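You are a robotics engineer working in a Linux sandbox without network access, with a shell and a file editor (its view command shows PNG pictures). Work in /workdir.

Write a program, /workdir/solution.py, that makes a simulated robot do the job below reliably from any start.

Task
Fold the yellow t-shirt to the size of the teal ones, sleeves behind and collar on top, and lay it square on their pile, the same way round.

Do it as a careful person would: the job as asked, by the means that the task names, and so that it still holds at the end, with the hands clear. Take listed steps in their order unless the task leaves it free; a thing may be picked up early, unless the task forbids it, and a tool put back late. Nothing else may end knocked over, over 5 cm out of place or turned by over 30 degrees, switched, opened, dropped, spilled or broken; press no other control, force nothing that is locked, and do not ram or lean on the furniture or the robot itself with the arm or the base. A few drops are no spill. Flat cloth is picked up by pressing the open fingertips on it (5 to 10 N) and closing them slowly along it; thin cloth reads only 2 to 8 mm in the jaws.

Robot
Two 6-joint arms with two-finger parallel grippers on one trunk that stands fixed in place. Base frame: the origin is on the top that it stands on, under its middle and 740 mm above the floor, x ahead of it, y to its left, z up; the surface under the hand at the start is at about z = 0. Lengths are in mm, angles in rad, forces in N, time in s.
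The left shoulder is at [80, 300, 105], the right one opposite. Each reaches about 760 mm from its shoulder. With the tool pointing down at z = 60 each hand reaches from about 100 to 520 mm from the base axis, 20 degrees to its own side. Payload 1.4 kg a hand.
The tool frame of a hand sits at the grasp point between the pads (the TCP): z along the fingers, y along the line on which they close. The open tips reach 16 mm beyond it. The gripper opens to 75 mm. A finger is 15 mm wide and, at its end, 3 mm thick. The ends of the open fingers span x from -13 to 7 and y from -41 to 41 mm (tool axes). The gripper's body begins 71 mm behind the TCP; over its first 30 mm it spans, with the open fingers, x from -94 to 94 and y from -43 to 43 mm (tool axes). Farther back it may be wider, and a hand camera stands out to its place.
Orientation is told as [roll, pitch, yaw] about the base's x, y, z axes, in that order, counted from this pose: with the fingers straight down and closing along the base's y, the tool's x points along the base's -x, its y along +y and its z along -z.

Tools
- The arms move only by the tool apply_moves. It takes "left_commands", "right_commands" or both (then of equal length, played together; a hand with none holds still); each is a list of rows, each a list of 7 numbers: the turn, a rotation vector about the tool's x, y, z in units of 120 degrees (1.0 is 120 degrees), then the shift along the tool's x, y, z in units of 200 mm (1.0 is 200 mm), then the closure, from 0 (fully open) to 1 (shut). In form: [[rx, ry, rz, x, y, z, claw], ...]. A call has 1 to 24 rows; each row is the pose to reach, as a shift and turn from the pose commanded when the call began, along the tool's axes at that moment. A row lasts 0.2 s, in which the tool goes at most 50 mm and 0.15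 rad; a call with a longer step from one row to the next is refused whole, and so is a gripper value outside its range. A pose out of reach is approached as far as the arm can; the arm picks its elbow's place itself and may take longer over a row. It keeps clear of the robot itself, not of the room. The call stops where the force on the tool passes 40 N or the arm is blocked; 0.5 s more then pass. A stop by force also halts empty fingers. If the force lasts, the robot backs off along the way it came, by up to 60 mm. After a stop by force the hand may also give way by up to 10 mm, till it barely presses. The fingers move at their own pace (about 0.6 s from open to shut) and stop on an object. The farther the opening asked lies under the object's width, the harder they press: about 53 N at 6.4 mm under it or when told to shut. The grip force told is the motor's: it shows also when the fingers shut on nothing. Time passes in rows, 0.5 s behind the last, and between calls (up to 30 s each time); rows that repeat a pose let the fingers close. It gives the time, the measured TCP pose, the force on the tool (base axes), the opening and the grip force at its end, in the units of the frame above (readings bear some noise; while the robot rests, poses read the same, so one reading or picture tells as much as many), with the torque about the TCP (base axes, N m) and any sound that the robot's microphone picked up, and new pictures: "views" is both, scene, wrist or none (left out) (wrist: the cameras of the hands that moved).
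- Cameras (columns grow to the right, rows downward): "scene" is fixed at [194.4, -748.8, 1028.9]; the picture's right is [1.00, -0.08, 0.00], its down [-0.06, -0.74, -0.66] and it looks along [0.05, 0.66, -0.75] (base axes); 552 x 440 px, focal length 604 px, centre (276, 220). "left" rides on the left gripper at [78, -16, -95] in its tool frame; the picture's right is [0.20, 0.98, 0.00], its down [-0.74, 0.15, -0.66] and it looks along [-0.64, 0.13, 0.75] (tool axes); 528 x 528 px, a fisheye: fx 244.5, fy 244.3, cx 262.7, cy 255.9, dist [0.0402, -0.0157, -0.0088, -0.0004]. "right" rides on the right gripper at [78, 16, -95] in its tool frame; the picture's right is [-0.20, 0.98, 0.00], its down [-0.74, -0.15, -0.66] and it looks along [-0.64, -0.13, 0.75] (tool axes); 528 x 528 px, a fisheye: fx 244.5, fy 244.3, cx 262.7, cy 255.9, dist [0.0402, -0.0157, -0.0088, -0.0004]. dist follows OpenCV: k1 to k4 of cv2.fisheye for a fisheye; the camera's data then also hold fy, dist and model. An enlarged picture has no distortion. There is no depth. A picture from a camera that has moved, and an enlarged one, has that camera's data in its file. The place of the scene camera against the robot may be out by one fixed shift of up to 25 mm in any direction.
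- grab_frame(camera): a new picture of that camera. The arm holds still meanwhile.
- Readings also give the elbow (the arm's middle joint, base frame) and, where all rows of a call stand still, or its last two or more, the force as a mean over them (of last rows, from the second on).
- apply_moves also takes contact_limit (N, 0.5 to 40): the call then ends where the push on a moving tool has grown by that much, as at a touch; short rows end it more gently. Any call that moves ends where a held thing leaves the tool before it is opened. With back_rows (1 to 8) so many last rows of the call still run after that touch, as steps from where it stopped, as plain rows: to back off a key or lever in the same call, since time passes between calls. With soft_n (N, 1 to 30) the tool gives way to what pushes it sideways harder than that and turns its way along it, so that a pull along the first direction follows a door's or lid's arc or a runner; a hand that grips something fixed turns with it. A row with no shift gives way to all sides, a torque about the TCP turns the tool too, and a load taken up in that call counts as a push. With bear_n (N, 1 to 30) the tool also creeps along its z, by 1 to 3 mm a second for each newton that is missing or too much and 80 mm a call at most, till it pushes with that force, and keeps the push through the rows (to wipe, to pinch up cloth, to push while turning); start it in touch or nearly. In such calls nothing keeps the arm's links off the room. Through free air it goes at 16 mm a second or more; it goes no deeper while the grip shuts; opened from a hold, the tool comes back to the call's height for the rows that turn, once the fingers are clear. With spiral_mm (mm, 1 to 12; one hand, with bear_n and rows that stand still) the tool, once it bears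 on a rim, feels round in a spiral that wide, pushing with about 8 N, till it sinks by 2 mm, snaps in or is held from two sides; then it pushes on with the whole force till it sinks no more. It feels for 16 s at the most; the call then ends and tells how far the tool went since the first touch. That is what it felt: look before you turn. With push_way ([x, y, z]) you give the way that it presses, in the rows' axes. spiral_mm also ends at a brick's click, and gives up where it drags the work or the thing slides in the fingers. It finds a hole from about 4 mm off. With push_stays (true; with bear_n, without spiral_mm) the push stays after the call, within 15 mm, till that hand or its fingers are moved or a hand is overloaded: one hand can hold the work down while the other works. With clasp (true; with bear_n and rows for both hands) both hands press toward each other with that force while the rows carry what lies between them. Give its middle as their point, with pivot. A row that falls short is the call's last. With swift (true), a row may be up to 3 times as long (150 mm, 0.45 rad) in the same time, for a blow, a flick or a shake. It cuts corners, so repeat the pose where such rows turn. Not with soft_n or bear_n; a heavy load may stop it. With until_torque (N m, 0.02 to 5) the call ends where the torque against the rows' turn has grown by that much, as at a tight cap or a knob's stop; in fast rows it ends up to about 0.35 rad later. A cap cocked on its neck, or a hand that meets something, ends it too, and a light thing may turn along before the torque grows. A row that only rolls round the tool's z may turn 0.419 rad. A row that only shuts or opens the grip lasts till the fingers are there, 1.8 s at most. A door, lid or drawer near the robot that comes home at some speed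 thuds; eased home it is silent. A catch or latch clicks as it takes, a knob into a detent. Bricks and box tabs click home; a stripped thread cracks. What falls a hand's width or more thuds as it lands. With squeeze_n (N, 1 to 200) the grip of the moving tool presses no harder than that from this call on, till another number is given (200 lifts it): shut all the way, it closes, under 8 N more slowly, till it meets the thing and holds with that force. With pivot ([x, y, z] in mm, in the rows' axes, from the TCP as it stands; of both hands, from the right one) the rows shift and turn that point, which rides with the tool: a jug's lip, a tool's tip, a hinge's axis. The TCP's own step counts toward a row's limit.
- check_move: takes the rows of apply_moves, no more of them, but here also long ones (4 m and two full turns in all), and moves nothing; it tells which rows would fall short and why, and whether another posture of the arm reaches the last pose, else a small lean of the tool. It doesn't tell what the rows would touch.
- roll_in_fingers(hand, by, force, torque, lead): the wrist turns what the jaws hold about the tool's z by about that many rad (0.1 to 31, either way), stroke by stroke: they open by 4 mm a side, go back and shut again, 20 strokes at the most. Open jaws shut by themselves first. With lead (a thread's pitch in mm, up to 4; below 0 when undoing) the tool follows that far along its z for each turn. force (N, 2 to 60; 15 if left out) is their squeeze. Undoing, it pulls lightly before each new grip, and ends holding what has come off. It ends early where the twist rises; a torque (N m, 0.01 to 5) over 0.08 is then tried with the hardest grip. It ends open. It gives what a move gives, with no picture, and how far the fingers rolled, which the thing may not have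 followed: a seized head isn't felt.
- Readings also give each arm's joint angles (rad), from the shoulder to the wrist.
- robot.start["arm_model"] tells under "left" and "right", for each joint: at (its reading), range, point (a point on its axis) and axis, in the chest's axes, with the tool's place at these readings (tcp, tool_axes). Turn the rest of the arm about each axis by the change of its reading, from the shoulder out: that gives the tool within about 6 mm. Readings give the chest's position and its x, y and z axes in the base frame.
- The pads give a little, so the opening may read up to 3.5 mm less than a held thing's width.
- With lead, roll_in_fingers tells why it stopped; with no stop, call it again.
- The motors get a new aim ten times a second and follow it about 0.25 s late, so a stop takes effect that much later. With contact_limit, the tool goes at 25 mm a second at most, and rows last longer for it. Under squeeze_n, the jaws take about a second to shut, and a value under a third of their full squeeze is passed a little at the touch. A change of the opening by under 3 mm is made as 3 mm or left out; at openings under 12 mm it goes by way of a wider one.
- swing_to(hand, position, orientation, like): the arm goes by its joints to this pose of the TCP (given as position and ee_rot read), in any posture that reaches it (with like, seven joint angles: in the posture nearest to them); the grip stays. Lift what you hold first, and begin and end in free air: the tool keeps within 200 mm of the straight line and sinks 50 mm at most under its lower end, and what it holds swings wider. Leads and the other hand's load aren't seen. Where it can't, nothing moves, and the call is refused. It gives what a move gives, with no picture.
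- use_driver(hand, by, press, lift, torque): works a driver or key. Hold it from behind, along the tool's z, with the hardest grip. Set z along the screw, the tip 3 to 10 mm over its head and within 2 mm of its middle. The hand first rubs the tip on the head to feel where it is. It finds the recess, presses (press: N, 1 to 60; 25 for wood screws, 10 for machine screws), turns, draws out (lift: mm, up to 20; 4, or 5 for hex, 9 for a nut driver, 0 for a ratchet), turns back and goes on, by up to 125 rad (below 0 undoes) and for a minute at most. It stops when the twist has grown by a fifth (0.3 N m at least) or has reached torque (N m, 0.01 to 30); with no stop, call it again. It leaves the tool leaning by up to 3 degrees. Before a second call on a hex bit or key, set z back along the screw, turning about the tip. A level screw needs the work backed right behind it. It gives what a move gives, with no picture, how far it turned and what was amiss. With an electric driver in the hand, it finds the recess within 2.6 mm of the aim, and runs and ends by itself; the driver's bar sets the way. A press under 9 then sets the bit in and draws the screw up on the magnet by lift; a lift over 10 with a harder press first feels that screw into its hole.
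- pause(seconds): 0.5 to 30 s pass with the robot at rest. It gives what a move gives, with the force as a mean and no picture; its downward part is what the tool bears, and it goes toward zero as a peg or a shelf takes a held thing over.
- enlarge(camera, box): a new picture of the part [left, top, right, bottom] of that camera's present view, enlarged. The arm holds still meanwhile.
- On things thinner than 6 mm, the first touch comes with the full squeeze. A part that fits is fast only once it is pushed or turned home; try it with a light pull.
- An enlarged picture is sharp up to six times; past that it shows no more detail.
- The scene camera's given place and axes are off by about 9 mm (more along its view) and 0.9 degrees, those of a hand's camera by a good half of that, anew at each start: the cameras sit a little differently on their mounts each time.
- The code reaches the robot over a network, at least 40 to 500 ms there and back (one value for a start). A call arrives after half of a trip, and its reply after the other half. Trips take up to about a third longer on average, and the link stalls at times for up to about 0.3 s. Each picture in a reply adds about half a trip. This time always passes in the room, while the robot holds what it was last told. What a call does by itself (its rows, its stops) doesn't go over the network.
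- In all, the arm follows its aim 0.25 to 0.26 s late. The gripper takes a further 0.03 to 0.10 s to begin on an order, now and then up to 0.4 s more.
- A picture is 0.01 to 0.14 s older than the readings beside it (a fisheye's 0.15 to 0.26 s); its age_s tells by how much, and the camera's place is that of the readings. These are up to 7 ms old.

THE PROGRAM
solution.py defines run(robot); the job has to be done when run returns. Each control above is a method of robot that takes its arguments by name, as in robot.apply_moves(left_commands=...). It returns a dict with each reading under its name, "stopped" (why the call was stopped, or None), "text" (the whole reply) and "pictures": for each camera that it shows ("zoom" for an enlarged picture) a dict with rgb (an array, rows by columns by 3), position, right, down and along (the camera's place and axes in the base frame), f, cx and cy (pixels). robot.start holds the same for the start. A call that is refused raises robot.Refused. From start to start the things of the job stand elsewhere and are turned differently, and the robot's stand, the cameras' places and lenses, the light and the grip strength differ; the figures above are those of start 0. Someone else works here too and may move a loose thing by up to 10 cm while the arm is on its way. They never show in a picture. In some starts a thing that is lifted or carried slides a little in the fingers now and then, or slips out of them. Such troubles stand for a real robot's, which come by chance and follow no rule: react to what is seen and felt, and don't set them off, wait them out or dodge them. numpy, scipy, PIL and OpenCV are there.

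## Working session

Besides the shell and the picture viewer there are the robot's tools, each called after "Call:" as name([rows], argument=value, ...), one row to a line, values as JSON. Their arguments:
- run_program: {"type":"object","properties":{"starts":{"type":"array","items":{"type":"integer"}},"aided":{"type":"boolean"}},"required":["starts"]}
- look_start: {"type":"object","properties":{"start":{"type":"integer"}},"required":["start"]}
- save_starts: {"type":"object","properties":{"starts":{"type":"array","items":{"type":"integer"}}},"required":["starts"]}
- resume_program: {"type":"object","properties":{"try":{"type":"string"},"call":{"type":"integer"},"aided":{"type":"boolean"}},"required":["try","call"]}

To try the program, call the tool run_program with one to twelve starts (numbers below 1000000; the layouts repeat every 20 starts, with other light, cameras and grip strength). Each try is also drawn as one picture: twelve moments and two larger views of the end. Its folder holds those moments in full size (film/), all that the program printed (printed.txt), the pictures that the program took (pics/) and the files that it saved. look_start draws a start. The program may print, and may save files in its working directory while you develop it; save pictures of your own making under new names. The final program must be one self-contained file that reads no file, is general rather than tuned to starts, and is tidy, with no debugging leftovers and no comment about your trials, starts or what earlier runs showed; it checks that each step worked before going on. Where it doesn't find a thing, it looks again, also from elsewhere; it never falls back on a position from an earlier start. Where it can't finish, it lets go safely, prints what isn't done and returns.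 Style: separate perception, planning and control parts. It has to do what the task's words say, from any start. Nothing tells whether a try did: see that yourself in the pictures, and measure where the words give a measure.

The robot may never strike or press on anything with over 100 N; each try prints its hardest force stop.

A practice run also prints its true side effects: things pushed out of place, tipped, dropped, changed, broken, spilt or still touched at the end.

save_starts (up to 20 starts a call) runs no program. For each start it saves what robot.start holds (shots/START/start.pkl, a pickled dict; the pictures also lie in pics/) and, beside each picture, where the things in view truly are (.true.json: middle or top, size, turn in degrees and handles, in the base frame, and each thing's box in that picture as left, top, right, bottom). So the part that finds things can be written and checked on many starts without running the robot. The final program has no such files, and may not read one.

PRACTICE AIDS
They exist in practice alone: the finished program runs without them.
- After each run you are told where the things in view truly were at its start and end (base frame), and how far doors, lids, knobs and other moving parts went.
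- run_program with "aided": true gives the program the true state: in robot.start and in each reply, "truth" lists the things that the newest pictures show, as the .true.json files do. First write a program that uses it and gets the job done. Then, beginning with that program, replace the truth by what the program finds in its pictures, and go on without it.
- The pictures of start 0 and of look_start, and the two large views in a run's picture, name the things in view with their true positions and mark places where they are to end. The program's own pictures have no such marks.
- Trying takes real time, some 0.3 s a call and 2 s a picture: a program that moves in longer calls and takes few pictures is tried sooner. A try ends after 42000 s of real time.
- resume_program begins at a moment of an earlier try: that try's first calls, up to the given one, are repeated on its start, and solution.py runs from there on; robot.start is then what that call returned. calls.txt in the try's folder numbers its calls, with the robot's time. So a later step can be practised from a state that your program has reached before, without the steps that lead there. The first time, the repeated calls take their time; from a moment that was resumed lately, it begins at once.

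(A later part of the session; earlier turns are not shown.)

```bash
cd /workdir; cat src/f_plan.py src/g_control.py src/h_skills.py
```

```text
# --------------------------------------------------------------------------------------
# Planning: the steps of the fold, as stations of the bar between the hands
# --------------------------------------------------------------------------------------

TOUCH, SKIM = 2.0, 7.0  # heights of the fingertips when pinching and when letting go
STROKE = 35.0
INSET = 12.0


def lifted(grip):
    return [grip, replace(grip, z=30.0, pace=0.5)]


def put_down(last, onward, stroke=STROKE):
    """The last station and the end of the stroke that follows the release."""
    return [replace(last, rest=1), replace(last, middle=last.middle + stroke * onward, pace=0.3)]


def spread_stations(points, span, edge):
    """Hangs the shirt by two corners, then draws it over the table's front edge."""
    grip = Bar.between(points, TOUCH)
    return lifted(grip) + [
        Bar(grip.middle + (40, 0), 200, grip.heading + 0.2, max(grip.span, 280), 1.0),
        Bar((420, 170), 360, 1.5, 380, 1.0), Bar((470, 170), 360, 1.5, span, 1.0, 2),
        Bar((edge + 20, 170), 330, 1.5, span, 1.0), Bar((edge + 20, 170), 210, 1.5, span, 1.0),
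        Bar((400, 180), 100, 1.5, span, 0.7), Bar((240, 195), 35, 1.47, span, 0.7),
        *put_down(Bar(np.array([175.0, 200.0]), 12, 1.45, span - 15, 0.7), direction(math.pi), 1.0)]


def hem_grip(hem, left_first):
    """Pinch points at the hem's corners; left_first gives the left hand the corner to the left of the axis."""
    side = (hem.width / 2 - INSET) * (1 if left_first else -1)
    return Bar.between({LEFT: hem.at(INSET, side), RIGHT: hem.at(INSET, -side)}, TOUCH)


def flatten_stations(grip, edge, end=(166.0, 240.0), slant=1.24):
    """Hangs the shirt by its hem and draws it over the table's front edge till it lies flat, collar away."""
    span = grip.span + 6
    return lifted(grip) + [
        Bar((np.array([400, 140]) + grip.middle) / 2, 230, (grip.heading + 1.5) / 2, span, 1.0),
        Bar((440, 140), 470, 1.5, span, 1.0), Bar((edge + 35, 140), 440, 1.5, span, 1.0, 2),
        Bar((edge + 35, 140), 250, 1.5, span, 1.0), Bar((400, 165), 130, 1.38, span, 0.8),
        Bar((260, 210), 50, slant, span, 0.7),
        *put_down(Bar(np.array(end), SKIM, slant, span - 6, 0.6), direction(slant + math.pi / 2), 20.0)]


def turn_stations(grip):
    """Lays the hem down a quarter turn round, where the hands can take each other's corner."""
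    span = grip.span
    return lifted(grip) + [
        Bar((np.array([400, 120]) + grip.middle) / 2, 230, grip.heading - 0.3, span, 1.0),
        Bar((370, 30), 440, 0.5, span, 1.0), Bar((360, 0), 380, 0.3, span, 1.0),
        Bar((360, 0), 190, 0.3, span, 1.0), Bar((345, 60), 70, 0.15, span, 0.8),
        *put_down(Bar(np.array([335.0, 140.0]), SKIM, 0.05, span, 0.7), direction(math.pi / 2), 20.0)]


def side_fold_stations(grip, beyond, width, bite, drag=50.0, slack=0.0, pace=0.5):
    """Hangs the face-up shirt from one side's fold line, so that this side falls behind it.

    Then lays the other side down going away, and the middle over it coming back.
    beyond is the breadth of the cloth from the fold line to the far sleeve's tip."""
    span, slant = grip.span + 6, 1.24
    away, hang = direction(slant - math.pi / 2), beyond - bite + 25
    far = np.array([340.0, 195.0]) + width / 2 * away
    start = far - (hang - width + bite + drag) * away
    return lifted(grip) + [
        Bar(grip.middle + (15, 55), 170, (2 * grip.heading + slant) / 3, span, 1.0),
        Bar(start + 30 * away, hang, slant, span, 1.0), Bar(start, hang, slant, span, 0.5, 3),
        Bar(far, width - bite + slack, slant, span, pace, 1),
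        Bar(far - width / 2 * away, width / 2 + 5, slant, span, pace),
        *put_down(Bar(far - (width - bite) * away, SKIM + 3, slant, span - 6, pace), -away)]


def half_fold_stations(strip, length, inset=INSET):
    """Lifts the strip at the fold, so that the hem's half falls behind, and lays both halves down collar up."""
    fold, side = strip.length - length, strip.width / 2 - inset
    grip = Bar.between({LEFT: strip.at(fold, -side), RIGHT: strip.at(fold, side)}, TOUCH + 1)
    onward = direction(math.pi / 4)
    start, slant = np.array([235.0, 20.0]), 3 * math.pi / 4
    span = grip.span + 4
    return lifted(grip) + [
        replace(grip, z=length + 20, span=span, pace=0.7),
        Bar(start, length + 10, slant, span, 0.7, 3), Bar(start + 170 * onward, 60, slant, span, 0.6),
        *put_down(Bar(start + 275 * onward, SKIM + 5, slant, grip.span, 0.6), onward)]


def stack_stations(packet, pile, top, depth, side, bite, stroke):
    """Lifts the packet by its shoulders and draws it onto the pile from the far end."""
    along = packet.length - depth
    grip = Bar.between({LEFT: packet.at(along, -side), RIGHT: packet.at(along, side)}, TOUCH + 2)
    hang, span, square = along - bite, grip.span + 4, heading(pile.axis) - math.pi / 2
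    foot = (pile.length - packet.length) / 2
    return lifted(grip) + [
        replace(grip, middle=grip.middle - 70 * packet.axis, z=hang + 20, span=span, pace=0.6),
        Bar(pile.at(-25) + (0, 130), hang + top + 35, (grip.heading + wrap(square)) / 2, span, 0.7),
        Bar(pile.at(-30), hang + top + 25, square, span, 0.6, 2), Bar(pile.at(-30), hang + top - 25, square, span, 0.5),
        Bar(pile.at(foot + 0.65 * hang), top + 50, square, span, 0.5),
        *put_down(Bar(pile.at(foot + hang), top + SKIM + 5, square, grip.span, 0.4), pile.axis, stroke)]


# --------------------------------------------------------------------------------------
# Control
# --------------------------------------------------------------------------------------

class Arms:
    """Plays joint paths on the two arms. Paths are queued as rows and sent together."""

    ROW_STEP, ROW_TURN, ROWS_PER_CALL = 47.0, 0.14, 24

    def __init__(self, robot):
        self.robot, self.reply = robot, robot.start
        chest = np.array(robot.start["chest position"])
        self.kinematics = {hand: Kinematics(robot.start["arm_model"][hand], chest) for hand in HANDS}
        self.sent = {hand: self.readings(hand) for hand in HANDS}
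        self.rows = {hand: [np.r_[self.sent[hand], FULL_OPENING]] for hand in HANDS}  # readings to reach, opening
        self.swift = False
        self.in_step = False  # whether self.sent is exactly what the robot was last told

    def readings(self, hand):
        return np.array(self.reply[hand + "_joint angles"])[JOINTS]

    def tip(self, hand):
        """Where the fingertips are."""
        arm = self.kinematics[hand]
        return arm.tip(arm.true_angles(self.readings(hand)))

    def width(self, hand):
        return self.reply[hand + "_gripper_width"]

    def aims(self):
        """The joint angles at the end of what is queued."""
        return {hand: arm.true_angles(self.rows[hand][-1][:6]) for hand, arm in self.kinematics.items()}

    def queue(self, paths, pace=1.0, opening=None, least=1):
        """Adds rows along dense joint paths of equal length; pace 1 is the fastest plain move."""
        paths = {hand: np.array([self.rows[hand][-1][:6], *map(self.kinematics[hand].readings_for, path)])
                 for hand, path in paths.items()}
        effort = 1e-6
        for hand, path in paths.items():
            places, axes = map(np.array, zip(*map(self.kinematics[hand].nominal.forward, path)))
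            turns = Rotation.from_matrix(axes[:-1].transpose(0, 2, 1) @ axes[1:]).magnitude()
            steps = np.linalg.norm(np.diff(places, axis=0), axis=1)
            effort = np.maximum(effort, np.maximum(steps / (self.ROW_STEP * pace),
                                                   turns / (self.ROW_TURN * max(pace, 1))))
        effort = np.r_[0, np.cumsum(effort)]
        share = np.linspace(0, 1, max(math.ceil(effort[-1]), least) + 1)[1:]
        for hand in HANDS:
            last = self.rows[hand][-1]
            rows = np.tile(last, (len(share), 1))
            if hand in paths:
                rows[:, :6] = np.array([np.interp(share * effort[-1], effort, joint) for joint in paths[hand].T]).T
                if opening is not None:
                    rows[:, 6] += share * (opening - last[6])
            self.rows[hand] += list(rows)
        self.swift |= pace > 1

    def wait(self, rows):
        for hand in HANDS:
            self.rows[hand] += self.rows[hand][-1:] * rows

    def travel(self, goals, pace=2.4, opening=None, least=1):
        """Goes to postures along straight lines in joint space."""
        aims = self.aims()
        self.queue({hand: np.linspace(aims[hand], q, 17)[1:] for hand, q in goals.items()}, pace, opening, least)

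    def shift(self, shifts, pace=0.5, opening=None, least=1):
        """Shifts the fingertips a short way; the tools lean outward where reach demands it."""
        paths = {}
        for hand, q in self.aims().items():
            if hand in shifts:
                arm = self.kinematics[hand]
                yaw, lean = yaw_and_lean(arm.forward(q)[1])
                points = arm.tip(q) + np.linspace(0, 1, 9)[:, None] * shifts[hand]
                azimuth = np.arctan2(*(points[:, :2] - arm.base).T[::-1])
                roll = wrap(yaw - azimuth[0])
                yaws = azimuth + np.clip(roll + azimuth[0] - azimuth, min(roll, -ROLL_LIMIT), max(roll, ROLL_LIMIT))
                paths[hand] = sweep(arm, points, yaws, np.tile(lean, (9, 1)))[0][1:]
        self.queue(paths, pace, opening, least)

    def send(self, **options):
        """Plays what is queued and returns why that was cut short, or None."""
        queued, self.rows = self.rows, {hand: rows[-1:] for hand, rows in self.rows.items()}
        swift, self.swift = self.swift, False
        count = len(queued[LEFT]) - 1
        parts = np.array_split(np.arange(1, count + 1), math.ceil(count / self.ROWS_PER_CALL))
        for part in parts:
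            commands = {hand + "_commands": [self._command(hand, queued[hand][k]) for k in part] for hand in HANDS}
            self.reply = self.robot.apply_moves(swift=swift, **commands, **(options if part is parts[-1] else {}))
            self.sent = {hand: queued[hand][part[-1]][:6] for hand in HANDS}
            short = "a hand fell short of its aim" if "out of reach" in self.reply["text"] else None
            if self.reply["stopped"] or short:
                self.in_step = False
                for hand in HANDS:
                    self.sent[hand] = self.readings(hand)
                    self.rows[hand] = [np.r_[self.sent[hand], self.width(hand) if self.width(hand) > 15 else 0.0]]
                return self.reply["stopped"] or short
        return None

    def _command(self, hand, row):
        (place, axes), (goal, goal_axes) = map(self.kinematics[hand].nominal.forward, (self.sent[hand], row[:6]))
        turn = Rotation.from_matrix(axes.T @ goal_axes).as_rotvec() / math.radians(120)
        closure = float(np.clip(1 - row[6] / FULL_OPENING, 0, 1))
        return [*turn.tolist(), *(axes.T @ (goal - place) / 200).tolist(), closure]

    def fall_in_step(self):
        """Repeats the present aim as an absolute command, so that later relative ones start from a known pose."""
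        for hand in HANDS:
            place, axes = self.kinematics[hand].nominal.forward(self.sent[hand])
            self.reply = self.robot.swing_to(hand=hand, position=place.tolist(), orientation=to_rpy(axes).tolist())
        self.in_step = True


PARK = np.array([-0.6, -0.3, 1.3, 1.4, 1.57, 0.0])
OWN_SIDE_VIEWS = np.array([[-0.2, -0.25, 1.95, 1.32, 1.11, 0.83], [-0.08, -0.08, 0.71, 1.44, 1.12, 1.94]])
CROSS_VIEWS = np.array([[1.17, -0.26, 2.11, 1.24, 2.22, -1.47], [1.0, 0.19, 1.5, 0.54, 1.16, -0.72],
                        [0.98, 0.17, 1.37, 1.31, 1.28, 1.48], [0.87, 0.21, 0.65, 1.2, 1.46, 1.93]])
OVERVIEW = {LEFT: np.array([-0.25, -0.08, 0.71, 1.44, 1.12, 1.94]), RIGHT: CROSS_VIEWS[-1]}
PILE_VIEW = {LEFT: OVERVIEW[LEFT], RIGHT: OWN_SIDE_VIEWS[-1]}


class Skills:
    """Looking, pinching, carrying and letting go."""

    PINCH_FORCE = 8.0

    def __init__(self, robot):
        self.arms = Arms(robot)
        self.kinematics = self.arms.kinematics
        self.calibration = Calibration(self.kinematics)

    def raw_view(self, hand):
        return View(self.arms.reply, hand, self.kinematics[hand])

    def calibrate(self):
        """Takes the calibration's pictures and returns the share of them that agree with its solution."""
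        arms = self.arms
        for hand in HANDS:
            self.calibration.add_fingertips(self.raw_view(hand))
        postures = [{hand: view for hand in HANDS} for view in OWN_SIDE_VIEWS]
        for hand, other in (HANDS, HANDS[::-1]):
            postures += [{hand: view, other: PARK} for view in CROSS_VIEWS]
        wide, others = [], []
        for posture in postures:
            arms.travel({hand: self.kinematics[hand].true_angles(q) for hand, q in posture.items()}, opening=0.0)
            arms.wait(3)
            arms.send(views="wrist")
            for hand, q in posture.items():
                if q is not PARK:
                    (wide if q[2] < 1.0 else others).append(self.raw_view(hand))
        arms.fall_in_step()
        return self.calibration.solve(wide, others)

    def go(self, goals, opening):
        for posture in free_way(self.kinematics, self.arms.aims(), goals, PARK):
            self.arms.travel(posture, opening=opening)

    def views(self):
        return {hand: self.calibration.view(self.arms.reply, hand) for hand in HANDS}

    def look(self, posture=OVERVIEW, views="wrist"):
        self.go({hand: self.kinematics[hand].true_angles(q) for hand, q in posture.items()}, 0.0)
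        self.arms.wait(3)
        self.arms.send(views=views)
        return self.views()

    def hover(self, course, opening, views="wrist"):
        high = {}
        for hand, arm in self.kinematics.items():
            yaw, lean = yaw_and_lean(arm.forward(course.hover[hand])[1])
            points = arm.tip(course.hover[hand]) + np.linspace(0, 90, 6)[:, None] * UP
            high[hand] = sweep(arm, points, np.full(6, yaw), np.tile(lean, (6, 1)))[0][-1]
        self.go(high, opening)
        self.arms.travel(course.hover, pace=1.2)
        self.arms.wait(2)
        return self.arms.send(views=views)

    def pinch(self, course, force=PINCH_FORCE, **options):
        """Presses the open fingertips on the cloth and closes them along it."""
        arms = self.arms
        touch = {hand: path[0] for hand, path in course.paths.items()}
        give = {hand: self.kinematics[hand].give(q, -force * UP) for hand, q in touch.items()}
        arms.travel(touch, pace=0.5)
        arms.travel({hand: touch[hand] + give[hand] for hand in HANDS}, pace=0.4)
        arms.wait(2)
        arms.travel({hand: touch[hand] + 0.8 * give[hand] for hand in HANDS}, pace=1, opening=0.0, least=4)
        arms.wait(2)
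        stopped = arms.send(**options)
        if not stopped:
            arms.travel(touch, pace=1)
        return stopped

    def follow(self, course, first, last):
        """Queues the legs to these stations."""
        for k in range(first, last + 1):
            self.arms.queue(course.leg(k), course.stations[k].pace)
            self.arms.wait(course.stations[k].rest)

    def release(self, course, opening=28.0):
        """Lets go, and strokes the pinched pleats flat along the course's last leg."""
        arms, last = self.arms, len(course.stations) - 1
        arms.travel(arms.aims(), pace=1, opening=opening)
        arms.wait(1)
        self.follow(course, last, last)
        arms.shift({hand: 30 * UP for hand in HANDS}, pace=0.4)
        arms.shift({hand: 90 * UP for hand in HANDS}, pace=1)
```

```bash
cd /workdir; cat src/c_percept.py dev/t_feas.py dev/logbot.py dev/build.py dev/rv.py
```

```text
# --------------------------------------------------------------------------------------
# Perception: the shirt and the pile
# --------------------------------------------------------------------------------------

class TopView:
    """Hand-camera pictures laid on a level plane, one cell for each CELL mm; rows run along x, columns along y."""

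    CELL = 1.5
    CORNER = np.array([10.0, -480.0])
    SHAPE = (380, 800)

    def __init__(self, views, z=0.0, strict=False):
        """With strict, a cell counts as yellow only if it does in every view: tall folds then cast no false outline."""
        cells = self.place(np.stack(np.indices(self.SHAPE), -1))
        points = np.dstack([cells, np.full(self.SHAPE, z)])
        colours, weights = [], []
        for view in views:
            pixels = view.project(points).astype(np.float32)
            seen = cv2.remap(view.hidden, pixels, None, cv2.INTER_NEAREST, borderValue=1) == 0
            colour = cv2.remap(view.rgb, pixels, None, cv2.INTER_LINEAR).astype(np.float32)
            grey = colour[seen & (np.ptp(colour, axis=2) < 0.3 * colour.max(2)) & (colour.min(2) > 90)]
            colours.append(colour / (np.median(grey, 0) if len(grey) > 500 else 200.0))
            rays = points - view.position
            weights.append(seen * (1e5 * np.abs(rays[..., 2]) / np.linalg.norm(rays, axis=2) ** 3) ** 2)
        colours, weights = np.array(colours), np.array(weights)
        self.seen = weights.sum(0) > 0
        self.colour = (colours * weights[..., None]).sum(0) / (weights.sum(0)[..., None] + 1e-12)
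        self.yellow = self._yellow(self.colour)
        if strict:
            self.yellow = np.where(weights > 0, self._yellow(colours), self.yellow).min(0)

    @staticmethod
    def _yellow(colour):
        r, g, b = np.moveaxis(colour, -1, 0)
        return (np.minimum((r + g) / 2, r) - b) / (np.maximum(r, g) + 0.1)

    def place(self, cells):
        return self.CORNER + self.CELL * np.asarray(cells)

    def at(self, image, points):
        return sample(image, ((np.asarray(points) - self.CORNER) / self.CELL)[..., ::-1])

    def shirt(self):
        return self._shape(self.yellow, 0.3)

    def pile(self):
        r, g, b = np.moveaxis(self.colour, -1, 0)
        return self._shape((np.minimum(g, 1.3 * b) - r - 2 * np.maximum(b - 1.15 * g, 0)) / (g + 0.1), 0.3)

    def printed(self):
        """Places of the cells that show the red print on the shirt's front."""
        r, g, b = np.moveaxis(self.colour, -1, 0)
        return self.place(np.argwhere((g < 0.6 * r) & (b < 0.6 * r) & (r > 0.35)))

    def _shape(self, score, level):
        """The largest patch where the score passes the level, or None."""
        mask = (cv2.GaussianBlur(score.astype(np.float32), (0, 0), 0.7) > level).astype(np.uint8)
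        mask = cv2.morphologyEx(mask, cv2.MORPH_CLOSE, np.ones((3, 3)))
        contours = cv2.findContours(mask, cv2.RETR_EXTERNAL, cv2.CHAIN_APPROX_NONE)[0]
        largest = max(contours, key=cv2.contourArea, default=None)
        if largest is None or cv2.contourArea(largest) * self.CELL ** 2 < 5000:
            return None
        return Outline(self.place(largest[:, 0, ::-1]))


class Outline:
    """A closed outline, counter-clockwise, with a point every STEP mm."""

    STEP = 2.0

    def __init__(self, points):
        points = gaussian_filter1d(np.asarray(points, float), 1.2, axis=0, mode="wrap")
        signed = np.sum(across(points) * np.roll(points, -1, 0)) / 2
        points = np.vstack([points, points[:1]])[::1 if signed > 0 else -1]
        gone = np.r_[0, np.cumsum(np.linalg.norm(np.diff(points, axis=0), axis=1))]
        self.points = np.array([np.interp(np.arange(0, gone[-1], self.STEP), gone, c) for c in points.T]).T
        self.normals = -across(unit(np.roll(self.points, -3, 0) - np.roll(self.points, 3, 0)))
        self.area = abs(signed)

    def depth(self, point):
        """How far inside the outline a point lies; negative outside."""
        return cv2.pointPolygonTest(self.points.astype(np.float32), tuple(map(float, point)), True)

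    def corners(self, reach=22.0, widest=2.2):
        """Convex corners: their tip, the way into the cloth and their angle."""
        k = round(reach / self.STEP)
        ahead, behind = (unit(np.roll(self.points, s, 0) - self.points) for s in (-k, k))
        angle = np.arctan2((across(ahead) * behind).sum(1), (ahead * behind).sum(1)) % (2 * math.pi)
        tips = np.nonzero((angle == minimum_filter1d(angle, k + 1, mode="wrap")) & (angle < widest))[0]
        return [(self.points[i], unit(ahead[i] + behind[i]), angle[i]) for i in tips]

    def exit(self, origin, way):
        """How far a ray from inside runs till it last leaves the outline."""
        offset = self.points - origin
        side, along = offset @ across(way), offset @ way
        crossings = along[(side * np.roll(side, 1) <= 0) & (along > 0)]
        if not len(crossings):
            raise Trouble("the shirt does not lie where it was laid")
        return crossings.max()

    def side(self, outward, near=None, within=25.0):
        """The straight side that faces about that way: a point on it, its outward normal and its length."""
        points = self.points[self.normals @ outward > 0.8]
        if near is not None:
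            points = points[np.abs((points - near) @ outward) < within]
        if len(points) < 8:
            raise Trouble("the shirt shows no straight edge where one should be")
        normals = np.array([direction(heading(outward) + a) for a in np.linspace(-0.35, 0.35, 71)])
        offsets = points @ normals.T
        support = (np.abs(offsets[:, None] - offsets[::3]) < 3).sum(0)
        i, j = np.unravel_index(support.argmax(), support.shape)
        points = points[np.abs(offsets[:, j] - offsets[3 * i, j]) < 4]
        normal = np.linalg.svd(points - points.mean(0))[2][1]
        return points.mean(0), normal * np.sign(normal @ outward), len(points) * self.STEP


@dataclass
class Oblong:
    """A flat piece of cloth: the middle of its lower end, the way to its collar, its length and its width."""
    foot: np.ndarray
    axis: np.ndarray
    length: float
    width: float

    def at(self, along, leftward=0.0):
        return self.foot + along * self.axis + leftward * across(self.axis)


def oblong_of(outline, axis, foot=None):
    """Fits the two long sides and the lower end of an outline whose collar lies about that way."""
    (a, normal_a, length_a), (b, normal_b, length_b) = (outline.side(s * across(axis)) for s in (1, -1))
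    axis = -across(unit(normal_a * length_a - normal_b * length_b))
    end = outline.side(-axis, foot)[0]
    foot = (a + b) / 2 + (end - (a + b) / 2) @ axis * axis
    return Oblong(foot, axis, np.percentile((outline.points - foot) @ axis, 99.5), (a - b) @ across(axis))


def hems_of(outline, shortest=290.0, longest=345.0):
    """Straight edges of about the hem's length between two square corners, as oblongs of no length."""
    found = []
    for (a, into_a, _), (b, into_b, _) in itertools.permutations(outline.corners(reach=40.0, widest=2.1), 2):
        width, along = np.linalg.norm(b - a), unit(b - a)
        inward = across(along)
        if not shortest < width < longest or min(into_a @ (inward + along), into_b @ (inward - along)) < 1.25:
            continue
        if max(abs(outline.depth(p)) for p in np.linspace(a, b, 12)) < 16:
            found.append(Oblong((a + b) / 2, inward, 0.0, width))
    return found


def pile_of(outline):
    """The top one of the folded shirts; its collar is at the end with the notch."""
    box = cv2.boxPoints(cv2.minAreaRect(outline.points.astype(np.float32))).astype(float)
    lengthwise = max(box[1] - box[0], box[2] - box[1], key=np.linalg.norm)
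    notches = {s: outline.depth(box.mean(0) + s * lengthwise / 2) for s in (1, -1)}
    return oblong_of(outline, unit(lengthwise) * min(notches, key=notches.get))


from rv import *
import time
R,K,C=load('006_start5')
def test(name,st,sw=EITHER_WAY):
    t=time.time()
    try: c=Course(K,st,sw)
    except OutOfReach:
        c=Course.__new__(Course)
        try: c.__init__(K,st,sw)
        except OutOfReach: pass
        print(name,'FAIL',round(c.cost,1),getattr(c,'gap',None),{h:round(min([o[0] for o in c._options(h,sw)],default=-1),1) for h in HANDS}); return
    s=f'{name} cost {c.cost:.2f} gap {c.gap:.0f} t {time.time()-t:.1f}'
    for h in HANDS:
        p=c.paths[h]; yl=[yaw_and_lean(K[h].forward(q)[1]) for q in p]; e=max(np.linalg.norm(K[h].tip(p[m])-at_height(b.end(h),b.z)) for m,b in zip(c.marks,st))
        s+=f' | {h[0]} swerve {wrap(2*(yl[0][0]-st[0].heading))/2:.2f}>{wrap(2*(yl[-1][0]-st[-1].heading))/2:.2f} lean {yl[0][1]} max {max(np.linalg.norm(l) for _,l in yl):.1f} end {yl[-1][1]} trunk {gap_to_trunk(K[h],np.array([hull(K[h],q) for q in p])):.0f} err {e:.0f}'
    g=[gap_between(hull(K[LEFT],a),hull(K[RIGHT],b)) for a,b in zip(*c.paths.values())]; s+=f' mingap at {np.argmin(g)}/{list(c.marks)}'.replace('np.int64','') if min(g)<30 else ''
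    print(s); return c
A=np.array
if __name__=='__main__':
  test('A1',spread_stations({LEFT:A([362.,267]),RIGHT:A([182.,159])},465,510))
  for ax in (math.pi,math.pi-.3):
    hem=Oblong(A([440.,170]),direction(ax),0,322); test('X',flatten_stations(hem_grip(hem,False),510),TOWARD_CORNERS); test('turn',turn_stations(hem_grip(hem,False)),TOWARD_CORNERS)
  hem=Oblong(A([334.,168]),direction(0.05-math.pi/2),0,322); test('X2',flatten_stations(hem_grip(hem,False),510),TOWARD_CORNERS)
  sh=Oblong(A([138.,250]),direction(1.24-math.pi/2),425,322)
  g=Bar.between({LEFT:sh.at(12,-90),RIGHT:sh.at(393,-90)},2); print(g.end(LEFT),g.end(RIGHT)); test('side',side_fold_stations(g,312,181,18))
  strip=Oblong(A([340.,195])+202*direction(1.24),-direction(1.24),425,181); print([strip.at(a,b).round() for a in (0,425) for b in (-90,90)]); test('half',half_fold_stations(strip,218))

import os, re, time, pickle, traceback
np.set_printoptions(precision=2, suppress=True, linewidth=200)


class Logged:
    """Development wrapper: logs every call and keeps the replies."""
    def __init__(self, robot):
        self.robot, self.start, self.Refused = robot, robot.start, robot.Refused
        self.file = open("log.txt", "w"); self.n = 0; self.t0 = time.time(); self.truth = None
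        self.keep(robot.start)
    def note(self, *a):
        print(*a, file=self.file, flush=True)
    def keep(self, r):
        if r.get("truth"):
            t = r["truth"]; t = t["things"] if isinstance(t, dict) else t
            self.truth = {**(self.truth or {})}
            for th in t:
                key = th["name"] if "teal" not in th["name"] else "teal%d" % (th["centre"][2] > 30)
                self.truth[key] = th
                if key.startswith("yellow"): self.note("      shirt", {k: v for k, v in th.items() if k not in ("name", "box", "corners")})
        if r.get("pictures"):
            pickle.dump(dict(r), open("r%03d.pkl" % self.n, "wb"))
    def __getattr__(self, name):
        def call(**k):
            t = time.time(); r = getattr(self.robot, name)(**k); self.n += 1
            rows = len(k.get("left_commands") or k.get("right_commands") or [])
            s = f"{self.n} {name} rows {rows} t={r.get('time')} real {time.time()-t:.0f}/{time.time()-self.t0:.0f} "
            if "left_position" in r:
                for h in HANDS: s += f"| {h[0]} {r[h+'_position']} F{r[h+'_contact_force']} w{r[h+'_gripper_width']} g{r[h+'_grip_force']} "
            extra = [l for l in r["text"].split("\n") if not l.startswith(("left_", "right_", "chest", "time", "left joints", "right joints", "truth"))]
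            self.note(s, "STOP " + r["stopped"] if r.get("stopped") else "", " | ".join(extra)[:300])
            self.keep(r)
            return r
        return call


def start_number():
    return int(re.search(r"start(\d+)", os.getcwd()).group(1))


def run(robot):
    bot = Logged(robot)
    try:
        experiment(bot, start_number())
    except Exception:
        bot.note(traceback.format_exc()); print(traceback.format_exc()[-400:])
    print("sim", bot.n, "calls, real", round(time.time() - bot.t0))

"""python3 build.py out files... : concatenates source parts"""
import sys,os
out=sys.argv[1]; os.chdir('/workdir')
open(out,'w').write(''.join(open(f if os.path.exists(f) else 'src/'+f).read() for f in sys.argv[2:]))
"""helpers to load a run's views"""
import pickle,glob,sys,os
exec(''.join(open('/workdir/src/'+f).read() for f in('a_geom.py','b_calib.py','c_percept.py','e_motion.py','f_plan.py')))
from PIL import Image, ImageDraw
np.set_printoptions(precision=2,suppress=True,linewidth=220)
def load(run):
    d='/workdir/runs/'+run
    R={int(f[-7:-4]):pickle.load(open(f,'rb')) for f in sorted(glob.glob(d+'/r???.pkl'))}
    st=R[0]; K={h:Kinematics(st['arm_model'][h],np.array(st['chest position'])) for h in HANDS}
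    C=Calibration(K)
    for f in ('/cal2.pkl','/calibration.pkl'):
        if os.path.exists(d+f):
            e,edge=pickle.load(open(d+f,'rb'))
            if len(e[LEFT])==17: C._adopt(e); C.table_edge=edge; break
    return R,K,C
def ortho(v,x0=20,x1=560,y0=-130,y1=500,res=1.5,z=0):
    X,Y=np.meshgrid(np.arange(x1,x0,-res),np.arange(y1,y0,-res),indexing='ij')
    uv=v.project(np.dstack([X,Y,0*X+z])).astype(np.float32)
    return cv2.remap(v.rgb,uv[...,0],uv[...,1],cv2.INTER_CUBIC)
def overviews(R):
    return [k for k,r in R.items() if 'left_joint angles' in r and 'left' in r['pictures'] and 'right' in r['pictures'] and r['right_position'][2]>440 and r['left_position'][2]>490 and abs(r['left_joint angles'][0]+.25)<.1 and r['right_joint angles'][0]>.7]
def sheet(ims,cols,out='/tmp/v.png',labels=None):
    h=max(i.shape[0] for i in ims); w=max(i.shape[1] for i in ims)
    M=np.zeros((h*((len(ims)+cols-1)//cols),w*cols,3),np.uint8)
    for k,i in enumerate(ims):
        i=np.ascontiguousarray(i)
        if labels: cv2.putText(i,str(labels[k]),(4,14),cv2.FONT_HERSHEY_SIMPLEX,0.45,(255,0,255),1)
        M[k//cols*h:k//cols*h+i.shape[0],k%cols*w:k%cols*w+i.shape[1]]=i
    Image.fromarray(M).save(out)
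def show(T,box=(20,560,-130,500),zoom=1,lines=(),dots=()):
    im=np.clip(T.colour*190,0,255).astype(np.uint8); im=np.ascontiguousarray(cv2.resize(im,None,fx=zoom,fy=zoom,interpolation=cv2.INTER_CUBIC))
    px=lambda p:(((np.asarray(p)[...,:2]-T.CORNER)/T.CELL+.5)*zoom-.5)[...,::-1]
    for l in lines: cv2.polylines(im,[(px(l)*16).round().astype(np.int32)],True,(255,0,0),1,cv2.LINE_AA,4)
    for d in dots: cv2.circle(im,tuple(px(d).round().astype(int).tolist()),3,(0,0,255),-1)
    a,b=px([box[0],box[2]]).astype(int),px([box[1],box[3]]).astype(int)
    return im[max(a[1],0):b[1],max(a[0],0):b[0]][::-1,::-1]
```

```bash
cd /workdir; cat src/b_calib.py dev/e3.py dev/fake.py dev/f3.py dev/t_ov.py
```

```text
# --------------------------------------------------------------------------------------
# Perception: cameras and their calibration
# --------------------------------------------------------------------------------------

SHUT_HAND_OUTLINE = [[(265, 222), (175, 345), (112, 378), (115, 450), (160, 480), (160, 528), (325, 528),
                      (330, 480), (405, 450), (405, 410), (355, 400), (345, 345)]]
OPEN_HAND_OUTLINE = [[(188, 208), (40, 335), (100, 420), (165, 415), (195, 212)],
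                     [(335, 232), (310, 400), (410, 430), (450, 390), (435, 340)],
                     [(95, 390), (450, 385), (410, 470), (325, 490), (325, 528), (160, 528), (110, 460)]]


class View:
    """One picture of a hand's fisheye camera, with the camera's pose."""

    def __init__(self, reply, hand, kinematics):
        picture = reply["pictures"][hand]
        self.hand, self.kinematics = hand, kinematics
        self.rgb = np.ascontiguousarray(picture["rgb"])
        self.grey = cv2.GaussianBlur(self.rgb.astype(np.float32).mean(2), (0, 0), 0.7)
        self.focal = np.array([picture["f"], picture["fy"]])
        self.centre = np.array([picture["cx"], picture["cy"]])
        self.distortion = np.r_[np.asarray(picture["dist"])[::-1], 1.0]
        self.opening = reply[hand + "_gripper_width"]
        self.hidden = self._hidden()
        self.position = np.array(picture["position"], float)
        self.axes = Rotation.from_matrix(np.array([picture[k] for k in ("right", "down", "along")]).T).as_matrix()
        self.q = np.array(reply[hand + "_joint angles"])[JOINTS]
        self.sag = kinematics.sag(self.q)
        tcp, tool = kinematics.nominal.forward(self.q)
        self.mount = tool.T @ (self.position - tcp), tool.T @ self.axes

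    def _hidden(self):
        """Pixels behind the camera's own hand or outside the lens's circle."""
        rows, cols = self.grey.shape
        mask = np.zeros((rows, cols), np.uint8)
        for outline in SHUT_HAND_OUTLINE if self.opening < 10 else OPEN_HAND_OUTLINE:
            cv2.fillPoly(mask, [np.array(outline)], 1)
        mask = cv2.dilate(mask if self.hand == LEFT else mask[:, ::-1].copy(), np.ones((29, 29)))
        v, u = np.mgrid[:rows, :cols]
        mask[np.hypot(u - self.centre[0], v - self.centre[1]) > 1.08 * self.focal[0]] = 1
        mask[:3] = mask[-3:] = mask[:, :3] = mask[:, -3:] = 1
        return mask

    def correct(self, mount_error):
        """Sets the camera's pose from the amended arm model and the shift and turn of its mount."""
        self.tcp, self.tool = self.kinematics.forward(self.q + self.kinematics.offset + self.sag)
        self.position = self.tcp + self.tool @ (self.mount[0] + mount_error[:3])
        self.axes = self.tool @ self.mount[1] @ turned(mount_error[3:])

    def project(self, points, axes=None):
        v = (np.asarray(points, float) - self.position) @ (self.axes if axes is None else axes)
        r = np.hypot(v[..., 0], v[..., 1]) + 1e-9
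        theta = np.minimum(np.arctan2(r, v[..., 2]), 1.4)
        return v[..., :2] * (theta * np.polyval(self.distortion, theta ** 2) / r)[..., None] * self.focal + self.centre

    def rays(self, pixels):
        m = (np.asarray(pixels, float) - self.centre) / self.focal
        bent = theta = np.linalg.norm(m, axis=-1, keepdims=True) + 1e-9
        for _ in range(5):
            theta = bent / np.polyval(self.distortion, theta ** 2)
        return np.concatenate([m * np.sin(theta) / bent, np.cos(theta)], -1) @ self.axes.T

    def on_plane(self, pixels, z):
        rays = self.rays(pixels)
        return self.position + rays * ((z - self.position[2]) / rays[..., 2:])


def sample(image, pixels, order=1):
    return map_coordinates(image, [pixels[..., 1], pixels[..., 0]], order=order, mode="nearest")


def softened(gaps, scale):
    """Residuals whose squares grow only linearly beyond the scale, so that outliers count less."""
    return gaps / (1 + (gaps / scale) ** 2) ** 0.25


class Calibration:
    """Finds each arm's errors and its camera's mount from the arms' foot plates,
    the straightness of the table's front edge and the hand's own fingertips."""

    # For each arm: joint offsets, the foot's shift and tilt, the camera mount's shift and turn.
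    USUAL = np.r_[np.radians([0.0, 2.35, -1.28, -0.95, 0.0, 0.0]), 4.0, 0.0, 1.0, 0.0, -0.017, np.zeros(6)]
    SPREAD = np.r_[np.radians([0.6, 0.6, 0.5, 2.5, 1.5, 1.8]), 10.0, 2.0, 2.0, 0.004, 0.008,
                   5.0, 4.0, 5.0, 0.007, 0.007, 0.007]
    WOBBLE = np.array([0.5, 0.5, 0.5, 0.0015, 0.0015, 0.0015])  # of a camera's pose from one posture to the next
    PIXEL_NOISE = 0.25
    PLATE = (35.0, 100.0)  # half the depth and half the width of a foot plate
    TIP_CORNER = (3.7, 2.6, 16.0)  # a fingertip's visible corner: tool x, y beyond the jaw's face, z

    def __init__(self, kinematics):
        self.kinematics = kinematics
        self.table_edge = None  # x at y = 0, and slant
        self.edges, self.tips = {}, []
        self._adopt({hand: self.USUAL for hand in HANDS})
        deep, wide = self.PLATE
        marks = []
        for arm, s in itertools.product(kinematics.values(), (1, -1)):
            x, y = arm.nominal.base
            marks += [(x + deep, y + s * k, 1, 0) for k in np.linspace(46, wide - 12, 6)]
            marks += [(x - deep, y + s * k, -1, 0) for k in np.linspace(62, wide - 12, 3)]
            marks += [(x + k, y + s * wide, 0, s) for k in np.linspace(11 - deep, deep - 11, 7)]
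        self.plate_marks = np.array(marks)

    def _adopt(self, errors):
        self.errors = errors
        for hand in HANDS:
            self.kinematics[hand].amend(errors[hand][:11])

    def _place(self, view):
        view.correct(self.errors[view.hand][11:])

    def _marks(self, edge):
        """Points on the landmarks' edges, the way to their brighter side, and which are the plates'."""
        y = np.arange(-660.0, 661.0, 40.0)
        marks = np.vstack([self.plate_marks, np.c_[edge[0] + edge[1] * y, y, -np.ones_like(y), 0 * y]])
        zero = np.zeros(len(marks))
        return np.c_[marks[:, :2], zero], np.c_[marks[:, 2:], zero], np.arange(len(marks)) < len(self.plate_marks)

    @staticmethod
    def _normals(view, points, bright, axes):
        pixels = view.project(points, axes)
        normals = unit(across(view.project(points + np.cross(bright, UP), axes) - pixels))
        towards = np.sum(normals * (view.project(points + bright, axes) - pixels), -1, keepdims=True)
        return pixels, normals * np.sign(towards)

    def _search(self, view, span):
        """The camera's axes, turned by up to span, under which the landmarks best meet the picture's edges."""
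        blurred = cv2.GaussianBlur(view.grey, (0, 0), 2.0)
        slope = np.dstack([cv2.Sobel(blurred, cv2.CV_32F, 1, 0), cv2.Sobel(blurred, cv2.CV_32F, 0, 1)])
        slope[view.hidden > 0] = 0

        def scores(edge, plates, candidates):
            points, bright, is_plate = self._marks(edge)
            points, bright = points[is_plate == plates], bright[is_plate == plates]
            normals = self._normals(view, points, bright, view.axes)[1]
            pixels = np.clip(view.project(points, candidates).round().astype(int), 0, len(slope) - 1)
            return np.clip((slope[pixels[..., 1], pixels[..., 0]] * normals).sum(-1), -20, 70).sum(-1)

        steps = np.arange(-span, span + 1e-6, 0.014)
        candidates = turned(np.array(list(itertools.product(steps, repeat=3)))) @ view.axes
        known = self.table_edge is not None
        edges = [self.table_edge] if known else [np.array([x, 0.0]) for x in np.arange(350.0, 760.0, 6.0)]
        on_plates = scores(edges[0], True, candidates)
        best = np.argsort(-on_plates)[:len(candidates) if known else 300]
        total = np.array([on_plates[best] + scores(edge, False, candidates[best]) for edge in edges])
        i, j = np.unravel_index(total.argmax(), total.shape)
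        self.table_edge = edges[i]
        return candidates[best[j]]

    def _measure(self, view, axes, span):
        """For each landmark in sight: its index, the pixel of the edge found near it and that edge's normal."""
        points, bright, _ = self._marks(self.table_edge)
        pixels, normals = self._normals(view, points, bright, axes)
        steps = np.arange(-span - 1.0, span + 1.01, 0.5)
        lines = pixels[:, None] + steps[:, None] * normals[:, None]
        profile = sample(view.grey, lines)
        rise = profile[:, 4:] - profile[:, :-4]
        peak, row = rise.argmax(1), np.arange(len(points))
        inner = np.clip(peak, 1, rise.shape[1] - 2)
        a, b, c = (rise[row, inner + k] for k in (-1, 0, 1))
        shift = steps[2:-2][inner] + 0.25 * (a - c) / np.minimum(a - 2 * b + c, -1e-6)
        good = (peak == inner) & (b > 14) & ~sample(view.hidden, lines, 0).any(1)
        good &= np.linalg.norm(points - view.position, axis=1) < 950
        return row[good], (pixels + shift[:, None] * normals)[good], normals[good]

    def _tip_corners(self, view):
        x, beyond, z = self.TIP_CORNER
        return view.tcp + np.array([[x, s * (view.opening / 2 + beyond), z] for s in (1, -1)]) @ view.tool.T

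    def add_fingertips(self, view):
        """Uses the open fingertips, where they stand out dark against the table."""
        self._place(view)
        brightness = cv2.GaussianBlur(view.rgb.max(2).astype(np.float32), (0, 0), 0.7)
        for k, pixel in enumerate(view.project(self._tip_corners(view))):
            u, v = pixel.astype(int) - 24
            window = brightness[v:v + 68, u:u + 49]
            dark, light = np.percentile(window, [2, 60])
            labels = cv2.connectedComponents((window < (dark + light) / 2).astype(np.uint8))[1]
            rows, cols = np.nonzero((labels == np.bincount(labels[-1], labels[-1] > 0).argmax()) & (labels > 0))
            if light - dark > 40 and len(rows) and rows.min() > 1:
                self.tips.append((view, k, np.array([u + cols[rows <= rows.min() + 2].mean(), v + rows.min()])))

    @staticmethod
    def _gaps(view, points, found):
        index, pixels, normals = found
        return np.sum((view.project(points[index]) - pixels) * normals, 1)

    def _align(self, view, spans, freedom):
        """Moves the camera alone till the landmarks fit.

        Returns the edges that fit then, and weights for their gaps that allow for the camera's wobble."""
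        points, position, axes = self._marks(self.table_edge)[0], view.position, view.axes

        def gaps(x):
            move = x * self.WOBBLE
            view.position, view.axes = position + move[:3], turned(move[3:]) @ axes
            return self._gaps(view, points, found)

        def residuals(x):
            return np.r_[x / freedom, softened(gaps(x), max(span / 4, 1))]

        x = np.zeros(6)
        for span in spans:
            found = self._measure(view, view.axes, span)
            x = least_squares(residuals, x, max_nfev=6).x
            misfit = gaps(x)
        found = [part[np.abs(misfit) < 0.7] for part in found]
        wobble = np.array([gaps(x + e) for e in np.eye(6)]) - gaps(x)
        noise = wobble.T @ wobble + self.PIXEL_NOISE ** 2 * np.eye(wobble.shape[1])
        return found, np.linalg.inv(np.linalg.cholesky(noise))

    def _solve(self):
        scale = np.r_[self.SPREAD, self.SPREAD, 100.0, 0.002]
        prior = np.r_[self.USUAL, self.USUAL, self.table_edge[0], 0.0]

        def residuals(x):
            values = prior + x * scale
            self._adopt(dict(zip(HANDS, values[:-2].reshape(2, -1))))
            self.table_edge = values[-2:]
            points = self._marks(self.table_edge)[0]
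            for view in {*self.edges, *(tip[0] for tip in self.tips)}:
                self._place(view)
            gaps = [weights @ self._gaps(view, points, found) for view, (found, weights) in self.edges.items()]
            gaps += [view.project(self._tip_corners(view)[k]) - pixel for view, k, pixel in self.tips]
            return np.r_[x, softened(np.concatenate(gaps), 2.0)]

        start = (np.r_[self.errors[LEFT], self.errors[RIGHT], self.table_edge] - prior) / scale
        residuals(least_squares(residuals, start, max_nfev=5).x)

    def solve(self, wide_views, other_views):
        """Returns the share of the views that agree with the solution. The wide views need no good first guess."""
        for k, view in enumerate(wide_views):
            self._place(view)
            found = self._measure(view, self._search(view, 0.14 if k < 2 else 0.098), 5)
            self.edges[view] = found, np.eye(len(found[0]))
            self._solve()
        for view in wide_views + other_views:
            fits = []
            for search in (False, True):
                self._place(view)
                if search:
                    view.axes = self._search(view, 0.056)
                fits.append(self._align(view, (12, 8, 5, 3), 30))
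            self.edges[view] = max(fits, key=lambda fit: len(fit[1]))
        self._solve()
        for view in self.edges:
            self.edges[view] = self._align(view, (5, 3), 10)
        self._solve()
        points = self._marks(self.table_edge)[0]
        return np.mean([len(found[0]) > 10 and np.median(np.abs(self._gaps(view, points, found))) < 1.2
                        for view, (found, _) in self.edges.items()])

    def view(self, reply, hand):
        """A calibrated view, trimmed on the landmarks that it shows."""
        view = View(reply, hand, self.kinematics[hand])
        self._place(view)
        self._align(view, (4, 3), 0.5)
        return view


VARIANTS = {  # span, pinch opening, outward shift, second step, rise
    0: (440, 50, 0, "side", 75), 2: (470, 36, 0, "side", 0), 5: (420, 36, 8, "side", 150), 8: (470, 50, 0, "side", 75),
    9: (500, 36, 0, "side", 120), 10: (450, 36, 0, "fling", 0),
    1: (440, 50, 0, "side", 75), 3: (470, 36, 0, "side", 0), 4: (420, 36, 8, "side", 150), 13: (500, 36, 0, "side", 120),
    15: (470, 36, 8, "side", 75), 17: (450, 50, 0, "fling", 0)}


def experiment(bot, n):
    span, opening, shift, second, rise = VARIANTS[n]
    S = Skills(bot); A = S.arms; K = S.kinematics
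    def state(label):
        aims = A.aimed_tips()
        bot.note("   #", label, *[f"{h[0]} tip {A.tip(h).round(1)} err {(A.tip(h) - aims[h]).round(1)} w {A.width(h)}" for h in HANDS])
        bot.note("   q", *[f"{A.sent[h].round(4).tolist()} {A.readings(h).tolist()}" for h in HANDS])
    def shirt():
        th = bot.truth["yellow t-shirt"]
        return np.array(th["own_corners"], float), np.array(th["neck"], float)
    def grab(label, points, closing, later=None):
        grips = {h: (at_height(points[h], 2.0), pinch_pose(K[h], at_height(points[h], 2.0), closing[h], later=later and later[h])[0]) for h in HANDS}
        bot.note("   #", label, *[f"{h[0]} {grips[h][0].round()} want {closing[h]:.2f} yaw/lean {yaw_and_lean(grips[h][1])}" for h in HANDS])
        S.hover(grips, opening); state("hover")
        S.pinch(grips); state("pinched")
    def up(z):
        tips = A.aimed_tips(); A.carry({h: [np.r_[tips[h][:2], z, 0]] for h in HANDS}, pace=0.5)
    bot.note("   # misfit", S.calibrate(), S.calibration.table_edge, *[np.degrees(K[h].offset) for h in HANDS])
    pickle.dump((S.calibration.errors, S.calibration.table_edge), open("calibration.pkl", "wb"))
    v = S.overview("both")
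    c, neck = shirt()
    if n in (0, 1):
        for half in (60, 30):
            u = v[0].project(np.array([*c[2:, :2].mean(0), 20.0]))
            bot.enlarge(camera="left", box=[int(u[0] - half), int(u[1] - half), int(u[0] + half), int(u[1] + half)])
    ri = 2 if c[2, 1] < c[3, 1] else 3; li = 5 - ri
    out = unit(c[li, :2] - c[ri, :2])
    grab("cuffs", {LEFT: c[li, :2] + shift * out, RIGHT: c[ri, :2] - shift * out}, {h: heading(out) + math.pi / 2 for h in HANDS},
         {LEFT: (np.array([200, 420.0]), 0.7), RIGHT: (np.array([130, -10.0]), 0.7)})
    up(30)
    b = bar_state(A.aimed_tips())
    A.carry(bar_routes([b, [b[0] + 40, b[1], 200, b[3] + 0.2, 280, 0], [420, 170, 360, 1.5, 380, 0], [470, 170, 360, 1.5, span, 0]]), pace=1)
    A.wait(2); A.send(views="both"); state("hanging by cuffs")
    b = bar_state(A.aimed_tips())
    A.carry(bar_routes([b, [530, 170, 330, 1.5, span, 0], [530, 170, 210, 1.5, span, 0]]), pace=1)
    b = bar_state(A.aimed_tips())
    A.carry(bar_routes([b, [400, 180, 100, 1.48, span, 0], [240, 200, 35, 1.43, span, 0], [170, 205, 12, 1.41, span - 15, 0]]), pace=0.7)
    A.wait(1); A.send(views="both"); state("laid")
    S.release(HANDS); S.overview("both")
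    c, neck = shirt()
    hi = 1 if ri == 2 else 0
    face_up = ri == 3
    if second == "side":
        along = unit(c[hi, :2] - c[ri, :2]); outward = -across(along)
        grab("side", {LEFT: c[hi, :2] + shift * outward, RIGHT: c[ri, :2] + shift * outward}, {h: heading(outward) for h in HANDS},
             {LEFT: (np.array([300, 400.0]), 1.57), RIGHT: (np.array([300, 60.0]), 1.57)})
        length = np.linalg.norm(c[hi, :2] - c[ri, :2]) + 10
        up(30)
        b = bar_state(A.aimed_tips()); z = 410; Q = math.pi / 2
        A.carry(bar_routes([b, [b[0] + 20, 90, 200, b[3] + 0.35, length, -rise / 2], [380, 170, z - 30, 1.0, length, -rise], [380, 230, z, Q, length, -rise]]), pace=1)
        A.wait(2); A.send(views="both"); state("hanging by side")
        b = bar_state(A.aimed_tips())
        if face_up:
            A.carry(bar_routes([b, [500, 220, z - 20, Q, length, -rise], [520, 220, 270, Q, length, -rise]]), pace=1)
            b = bar_state(A.aimed_tips())
            A.carry(bar_routes([b, [400, 230, 150, Q - 0.08, length, -rise / 2], [240, 240, 50, Q - 0.2, length, -rise / 4], [150, 240, 12, Q - 0.25, length - 10, 0]]), pace=0.7)
        else:
            A.carry(bar_routes([b, [210, 240, z - 15, Q - 0.2, length, -rise]]), pace=0.8)
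            A.wait(2)
            b = bar_state(A.aimed_tips())
            A.carry(bar_routes([b, [250, 240, 300, Q - 0.1, length, -rise], [400, 235, 130, Q + 0.1, length, -rise / 2], [490, 230, 20, Q + 0.2, length - 10, 0]]), pace=0.7)
    else:
        li, ri = (0, 1) if c[0, 1] > c[1, 1] else (1, 0)
        outward = -across(unit(c[li, :2] - c[ri, :2]))
        grab("hem", {LEFT: c[li, :2], RIGHT: c[ri, :2]}, {h: heading(outward) for h in HANDS},
             {LEFT: (np.array([450, -40.0]), -1.4), RIGHT: (np.array([170, -40.0]), -1.4)})
        length = np.linalg.norm(c[li, :2] - c[ri, :2]) + 10
        up(30)
        b = bar_state(A.aimed_tips())
        A.carry(bar_routes([b, [380, 150, 250, b[3], length, 0], [380, 130, 490, b[3] - 0.2, length, 0]]), pace=1)
        A.wait(2); A.send(views="both"); state("hanging by hem")
        b = bar_state(A.aimed_tips())
        A.carry(bar_routes([b, [350, 20, 490, 0.25, length, 0], [350, -50, 490, 0.15, length, 0]]), pace=1)
        A.wait(2); A.send(views="both"); state("turned")
        b = bar_state(A.aimed_tips())
        A.carry(bar_routes([b, [340, 170, 450, 0.15, length, 0], [340, 190, 260, 0.15, length, 0]]), pace=2.8)
        b = bar_state(A.aimed_tips())
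        A.carry(bar_routes([b, [335, 100, 120, 0.12, length, 0]]), pace=1.5)
        b = bar_state(A.aimed_tips())
        A.carry(bar_routes([b, [330, -40, 12, 0.08, length - 10, 0]]), pace=0.7)
    A.wait(1); A.send(views="both"); state("laid")
    S.release(HANDS); S.overview("both")
    bot.pause(seconds=2.0)
    bot.pause(seconds=1.0)
# dry run: checks row limits, reach and the paths' clearance without the simulator
import sys,pickle,os,math,json,numpy as np
sys.path.insert(0,'/workdir'); import solution as S
from scipy.spatial.transform import Rotation as Rot
class Fake:
    class Refused(Exception): pass
    def __init__(s,n,script):
        s.start=pickle.load(open(f'/workdir/shots/{n}/start.pkl','rb'))
        s.start['truth']=json.load(open(f'/workdir/shots/8/pics/000_scene.true.json'))['things']
        s.r=dict(s.start); s.t=0; s.script=script; s.n=n
        s.P={h:(np.array(s.r[h+'_position']),S.from_rpy(s.r[h+'_ee_rot'])) for h in S.HANDS}
        s.K={h:S.Kinematics(s.start['arm_model'][h],np.array([0,0,105.])) for h in s.P}; s.claw={h:0 for h in s.P}
    def rep(s):
        for h,(p,R) in s.P.items():
            s.r[h+'_position']=p.round(1).tolist(); s.r[h+'_ee_rot']=S.to_rpy(R).round(3).tolist()
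            s.r[h+'_joint angles']=np.insert(s.K[h].inverse(p,R),2,0).tolist(); s.r[h+'_gripper_width']=max(3,75*(1-s.claw[h]))
        s.r['time']=round(s.t,1); s.r['text']=s.text; s.r['stopped']=None; s.r['truth']=None; s.r['pictures']={}; s.text=''
        return dict(s.r)
    text=''
    def swing_to(s,hand,position,orientation,**k):
        s.P[hand]=(np.array(position),S.from_rpy(orientation)); s.t+=1; return s.rep()
    def apply_moves(s,left_commands=None,right_commands=None,swift=False,**k):
        C={'left':left_commands,'right':right_commands}; n=len(left_commands or right_commands); P0=dict(s.P); assert n<=24
        dm=1e9; zm=1e9; st=0; zb=1e9; pole=1e9; json.dumps(C)
        for i in range(n):
            for h,c in C.items():
                if not c: continue
                r=np.array(c[i]); p=P0[h][0]+P0[h][1]@r[3:6]*200; R=P0[h][1]@Rot.from_rotvec(r[:3]*2*math.pi/3).as_matrix()
                f=3 if swift else 1
                assert np.linalg.norm(p-s.P[h][0])<=50*f and Rot.from_matrix(R.T@s.P[h][1]).magnitude()<=.15*f,(h,i)
                s.P[h]=(p,R); s.claw[h]=r[6]; tip=p+R@S.FINGER_TIP; zm=min(zm,tip[2])
                q,e=s.K[h].reach(tip,R); st=max(st,e)
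                c_,r_=S.outline(s.K[h],q); zb=min(zb,(c_[:,2]-r_)[[*range(5,13),15,16,17]].min())
                pole=min(pole,(np.linalg.norm(c_[:,None]-np.array([[0,0,40],[-10,0,100],[-40,0,200],[-70,0,300.]]),axis=2)-r_[:,None]-[45,20,20,20]).min())
            dm=min(dm,S.clearance(s.K,{h:s.K[h].inverse(*s.P[h]) for h in C}))
        s.text=f'@@ gap {dm:.0f} pole {pole:.0f} tipz {zm:.0f} bodyz {zb:.0f} strain {st:.2f}'
        s.t+=0.2*n+0.8; return s.rep()
    def __getattr__(s,n): return lambda **k: s.rep()
if __name__=='__main__':
    n=int(sys.argv[1]); os.makedirs(f'/tmp/fake_start{n}',exist_ok=True); os.chdir(f'/tmp/fake_start{n}')
    exec(open('/workdir/dev/'+sys.argv[2]).read())
    F=Fake(n,None); S.run(F)
    import re
    for l in open('log.txt'):
        print(re.sub(r'real \S+ |F\[.*?\] w\S+ g\S+|apply_moves','',l.rstrip())[:230])
S.Calibration.add=S.Calibration.add_fingertips=lambda *a:None
S.Calibration.finish=lambda s:0
S.Skills.raw_view=lambda *a:None
class V: project=lambda s,p:np.array([200,200.])
S.Skills.views=lambda s:[V()]
B=n in(1,3,4,13,15,17)
seq=[[[275,286,1],[283,214,1],[181,158,1],[356,262,1]],[[470,300,1],[425,15,1],[135,-12,1],[205,422,1]],[[0,0,0]]*4]
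if B: seq=[[[275,286,1],[283,214,1],[359,262,1],[184,158,1]],[[425,15,1],[470,300,1],[205,422,1],[135,-12,1]],[[0,0,0]]*4]
ov=S.Skills.overview
def overview(s,*a):
    r=ov(s,*a); s.arms.robot.truth['yellow t-shirt']={'own_corners':seq.pop(0),'neck':[0,0,0]}; return r
S.Skills.overview=overview
from rv import *
run=sys.argv[1]; which=int(sys.argv[2]); ims=[]; L=[]
for n in sys.argv[3:]:
    R,K,C=load(f'{run}_start{n}'); o=overviews(R)
    k=o[min(which,len(o)-1)]; ims.append(ortho(C.view(R[k],RIGHT),res=1.6)); L.append(f'{n}:{k}')
sheet(ims,4,labels=L)
```

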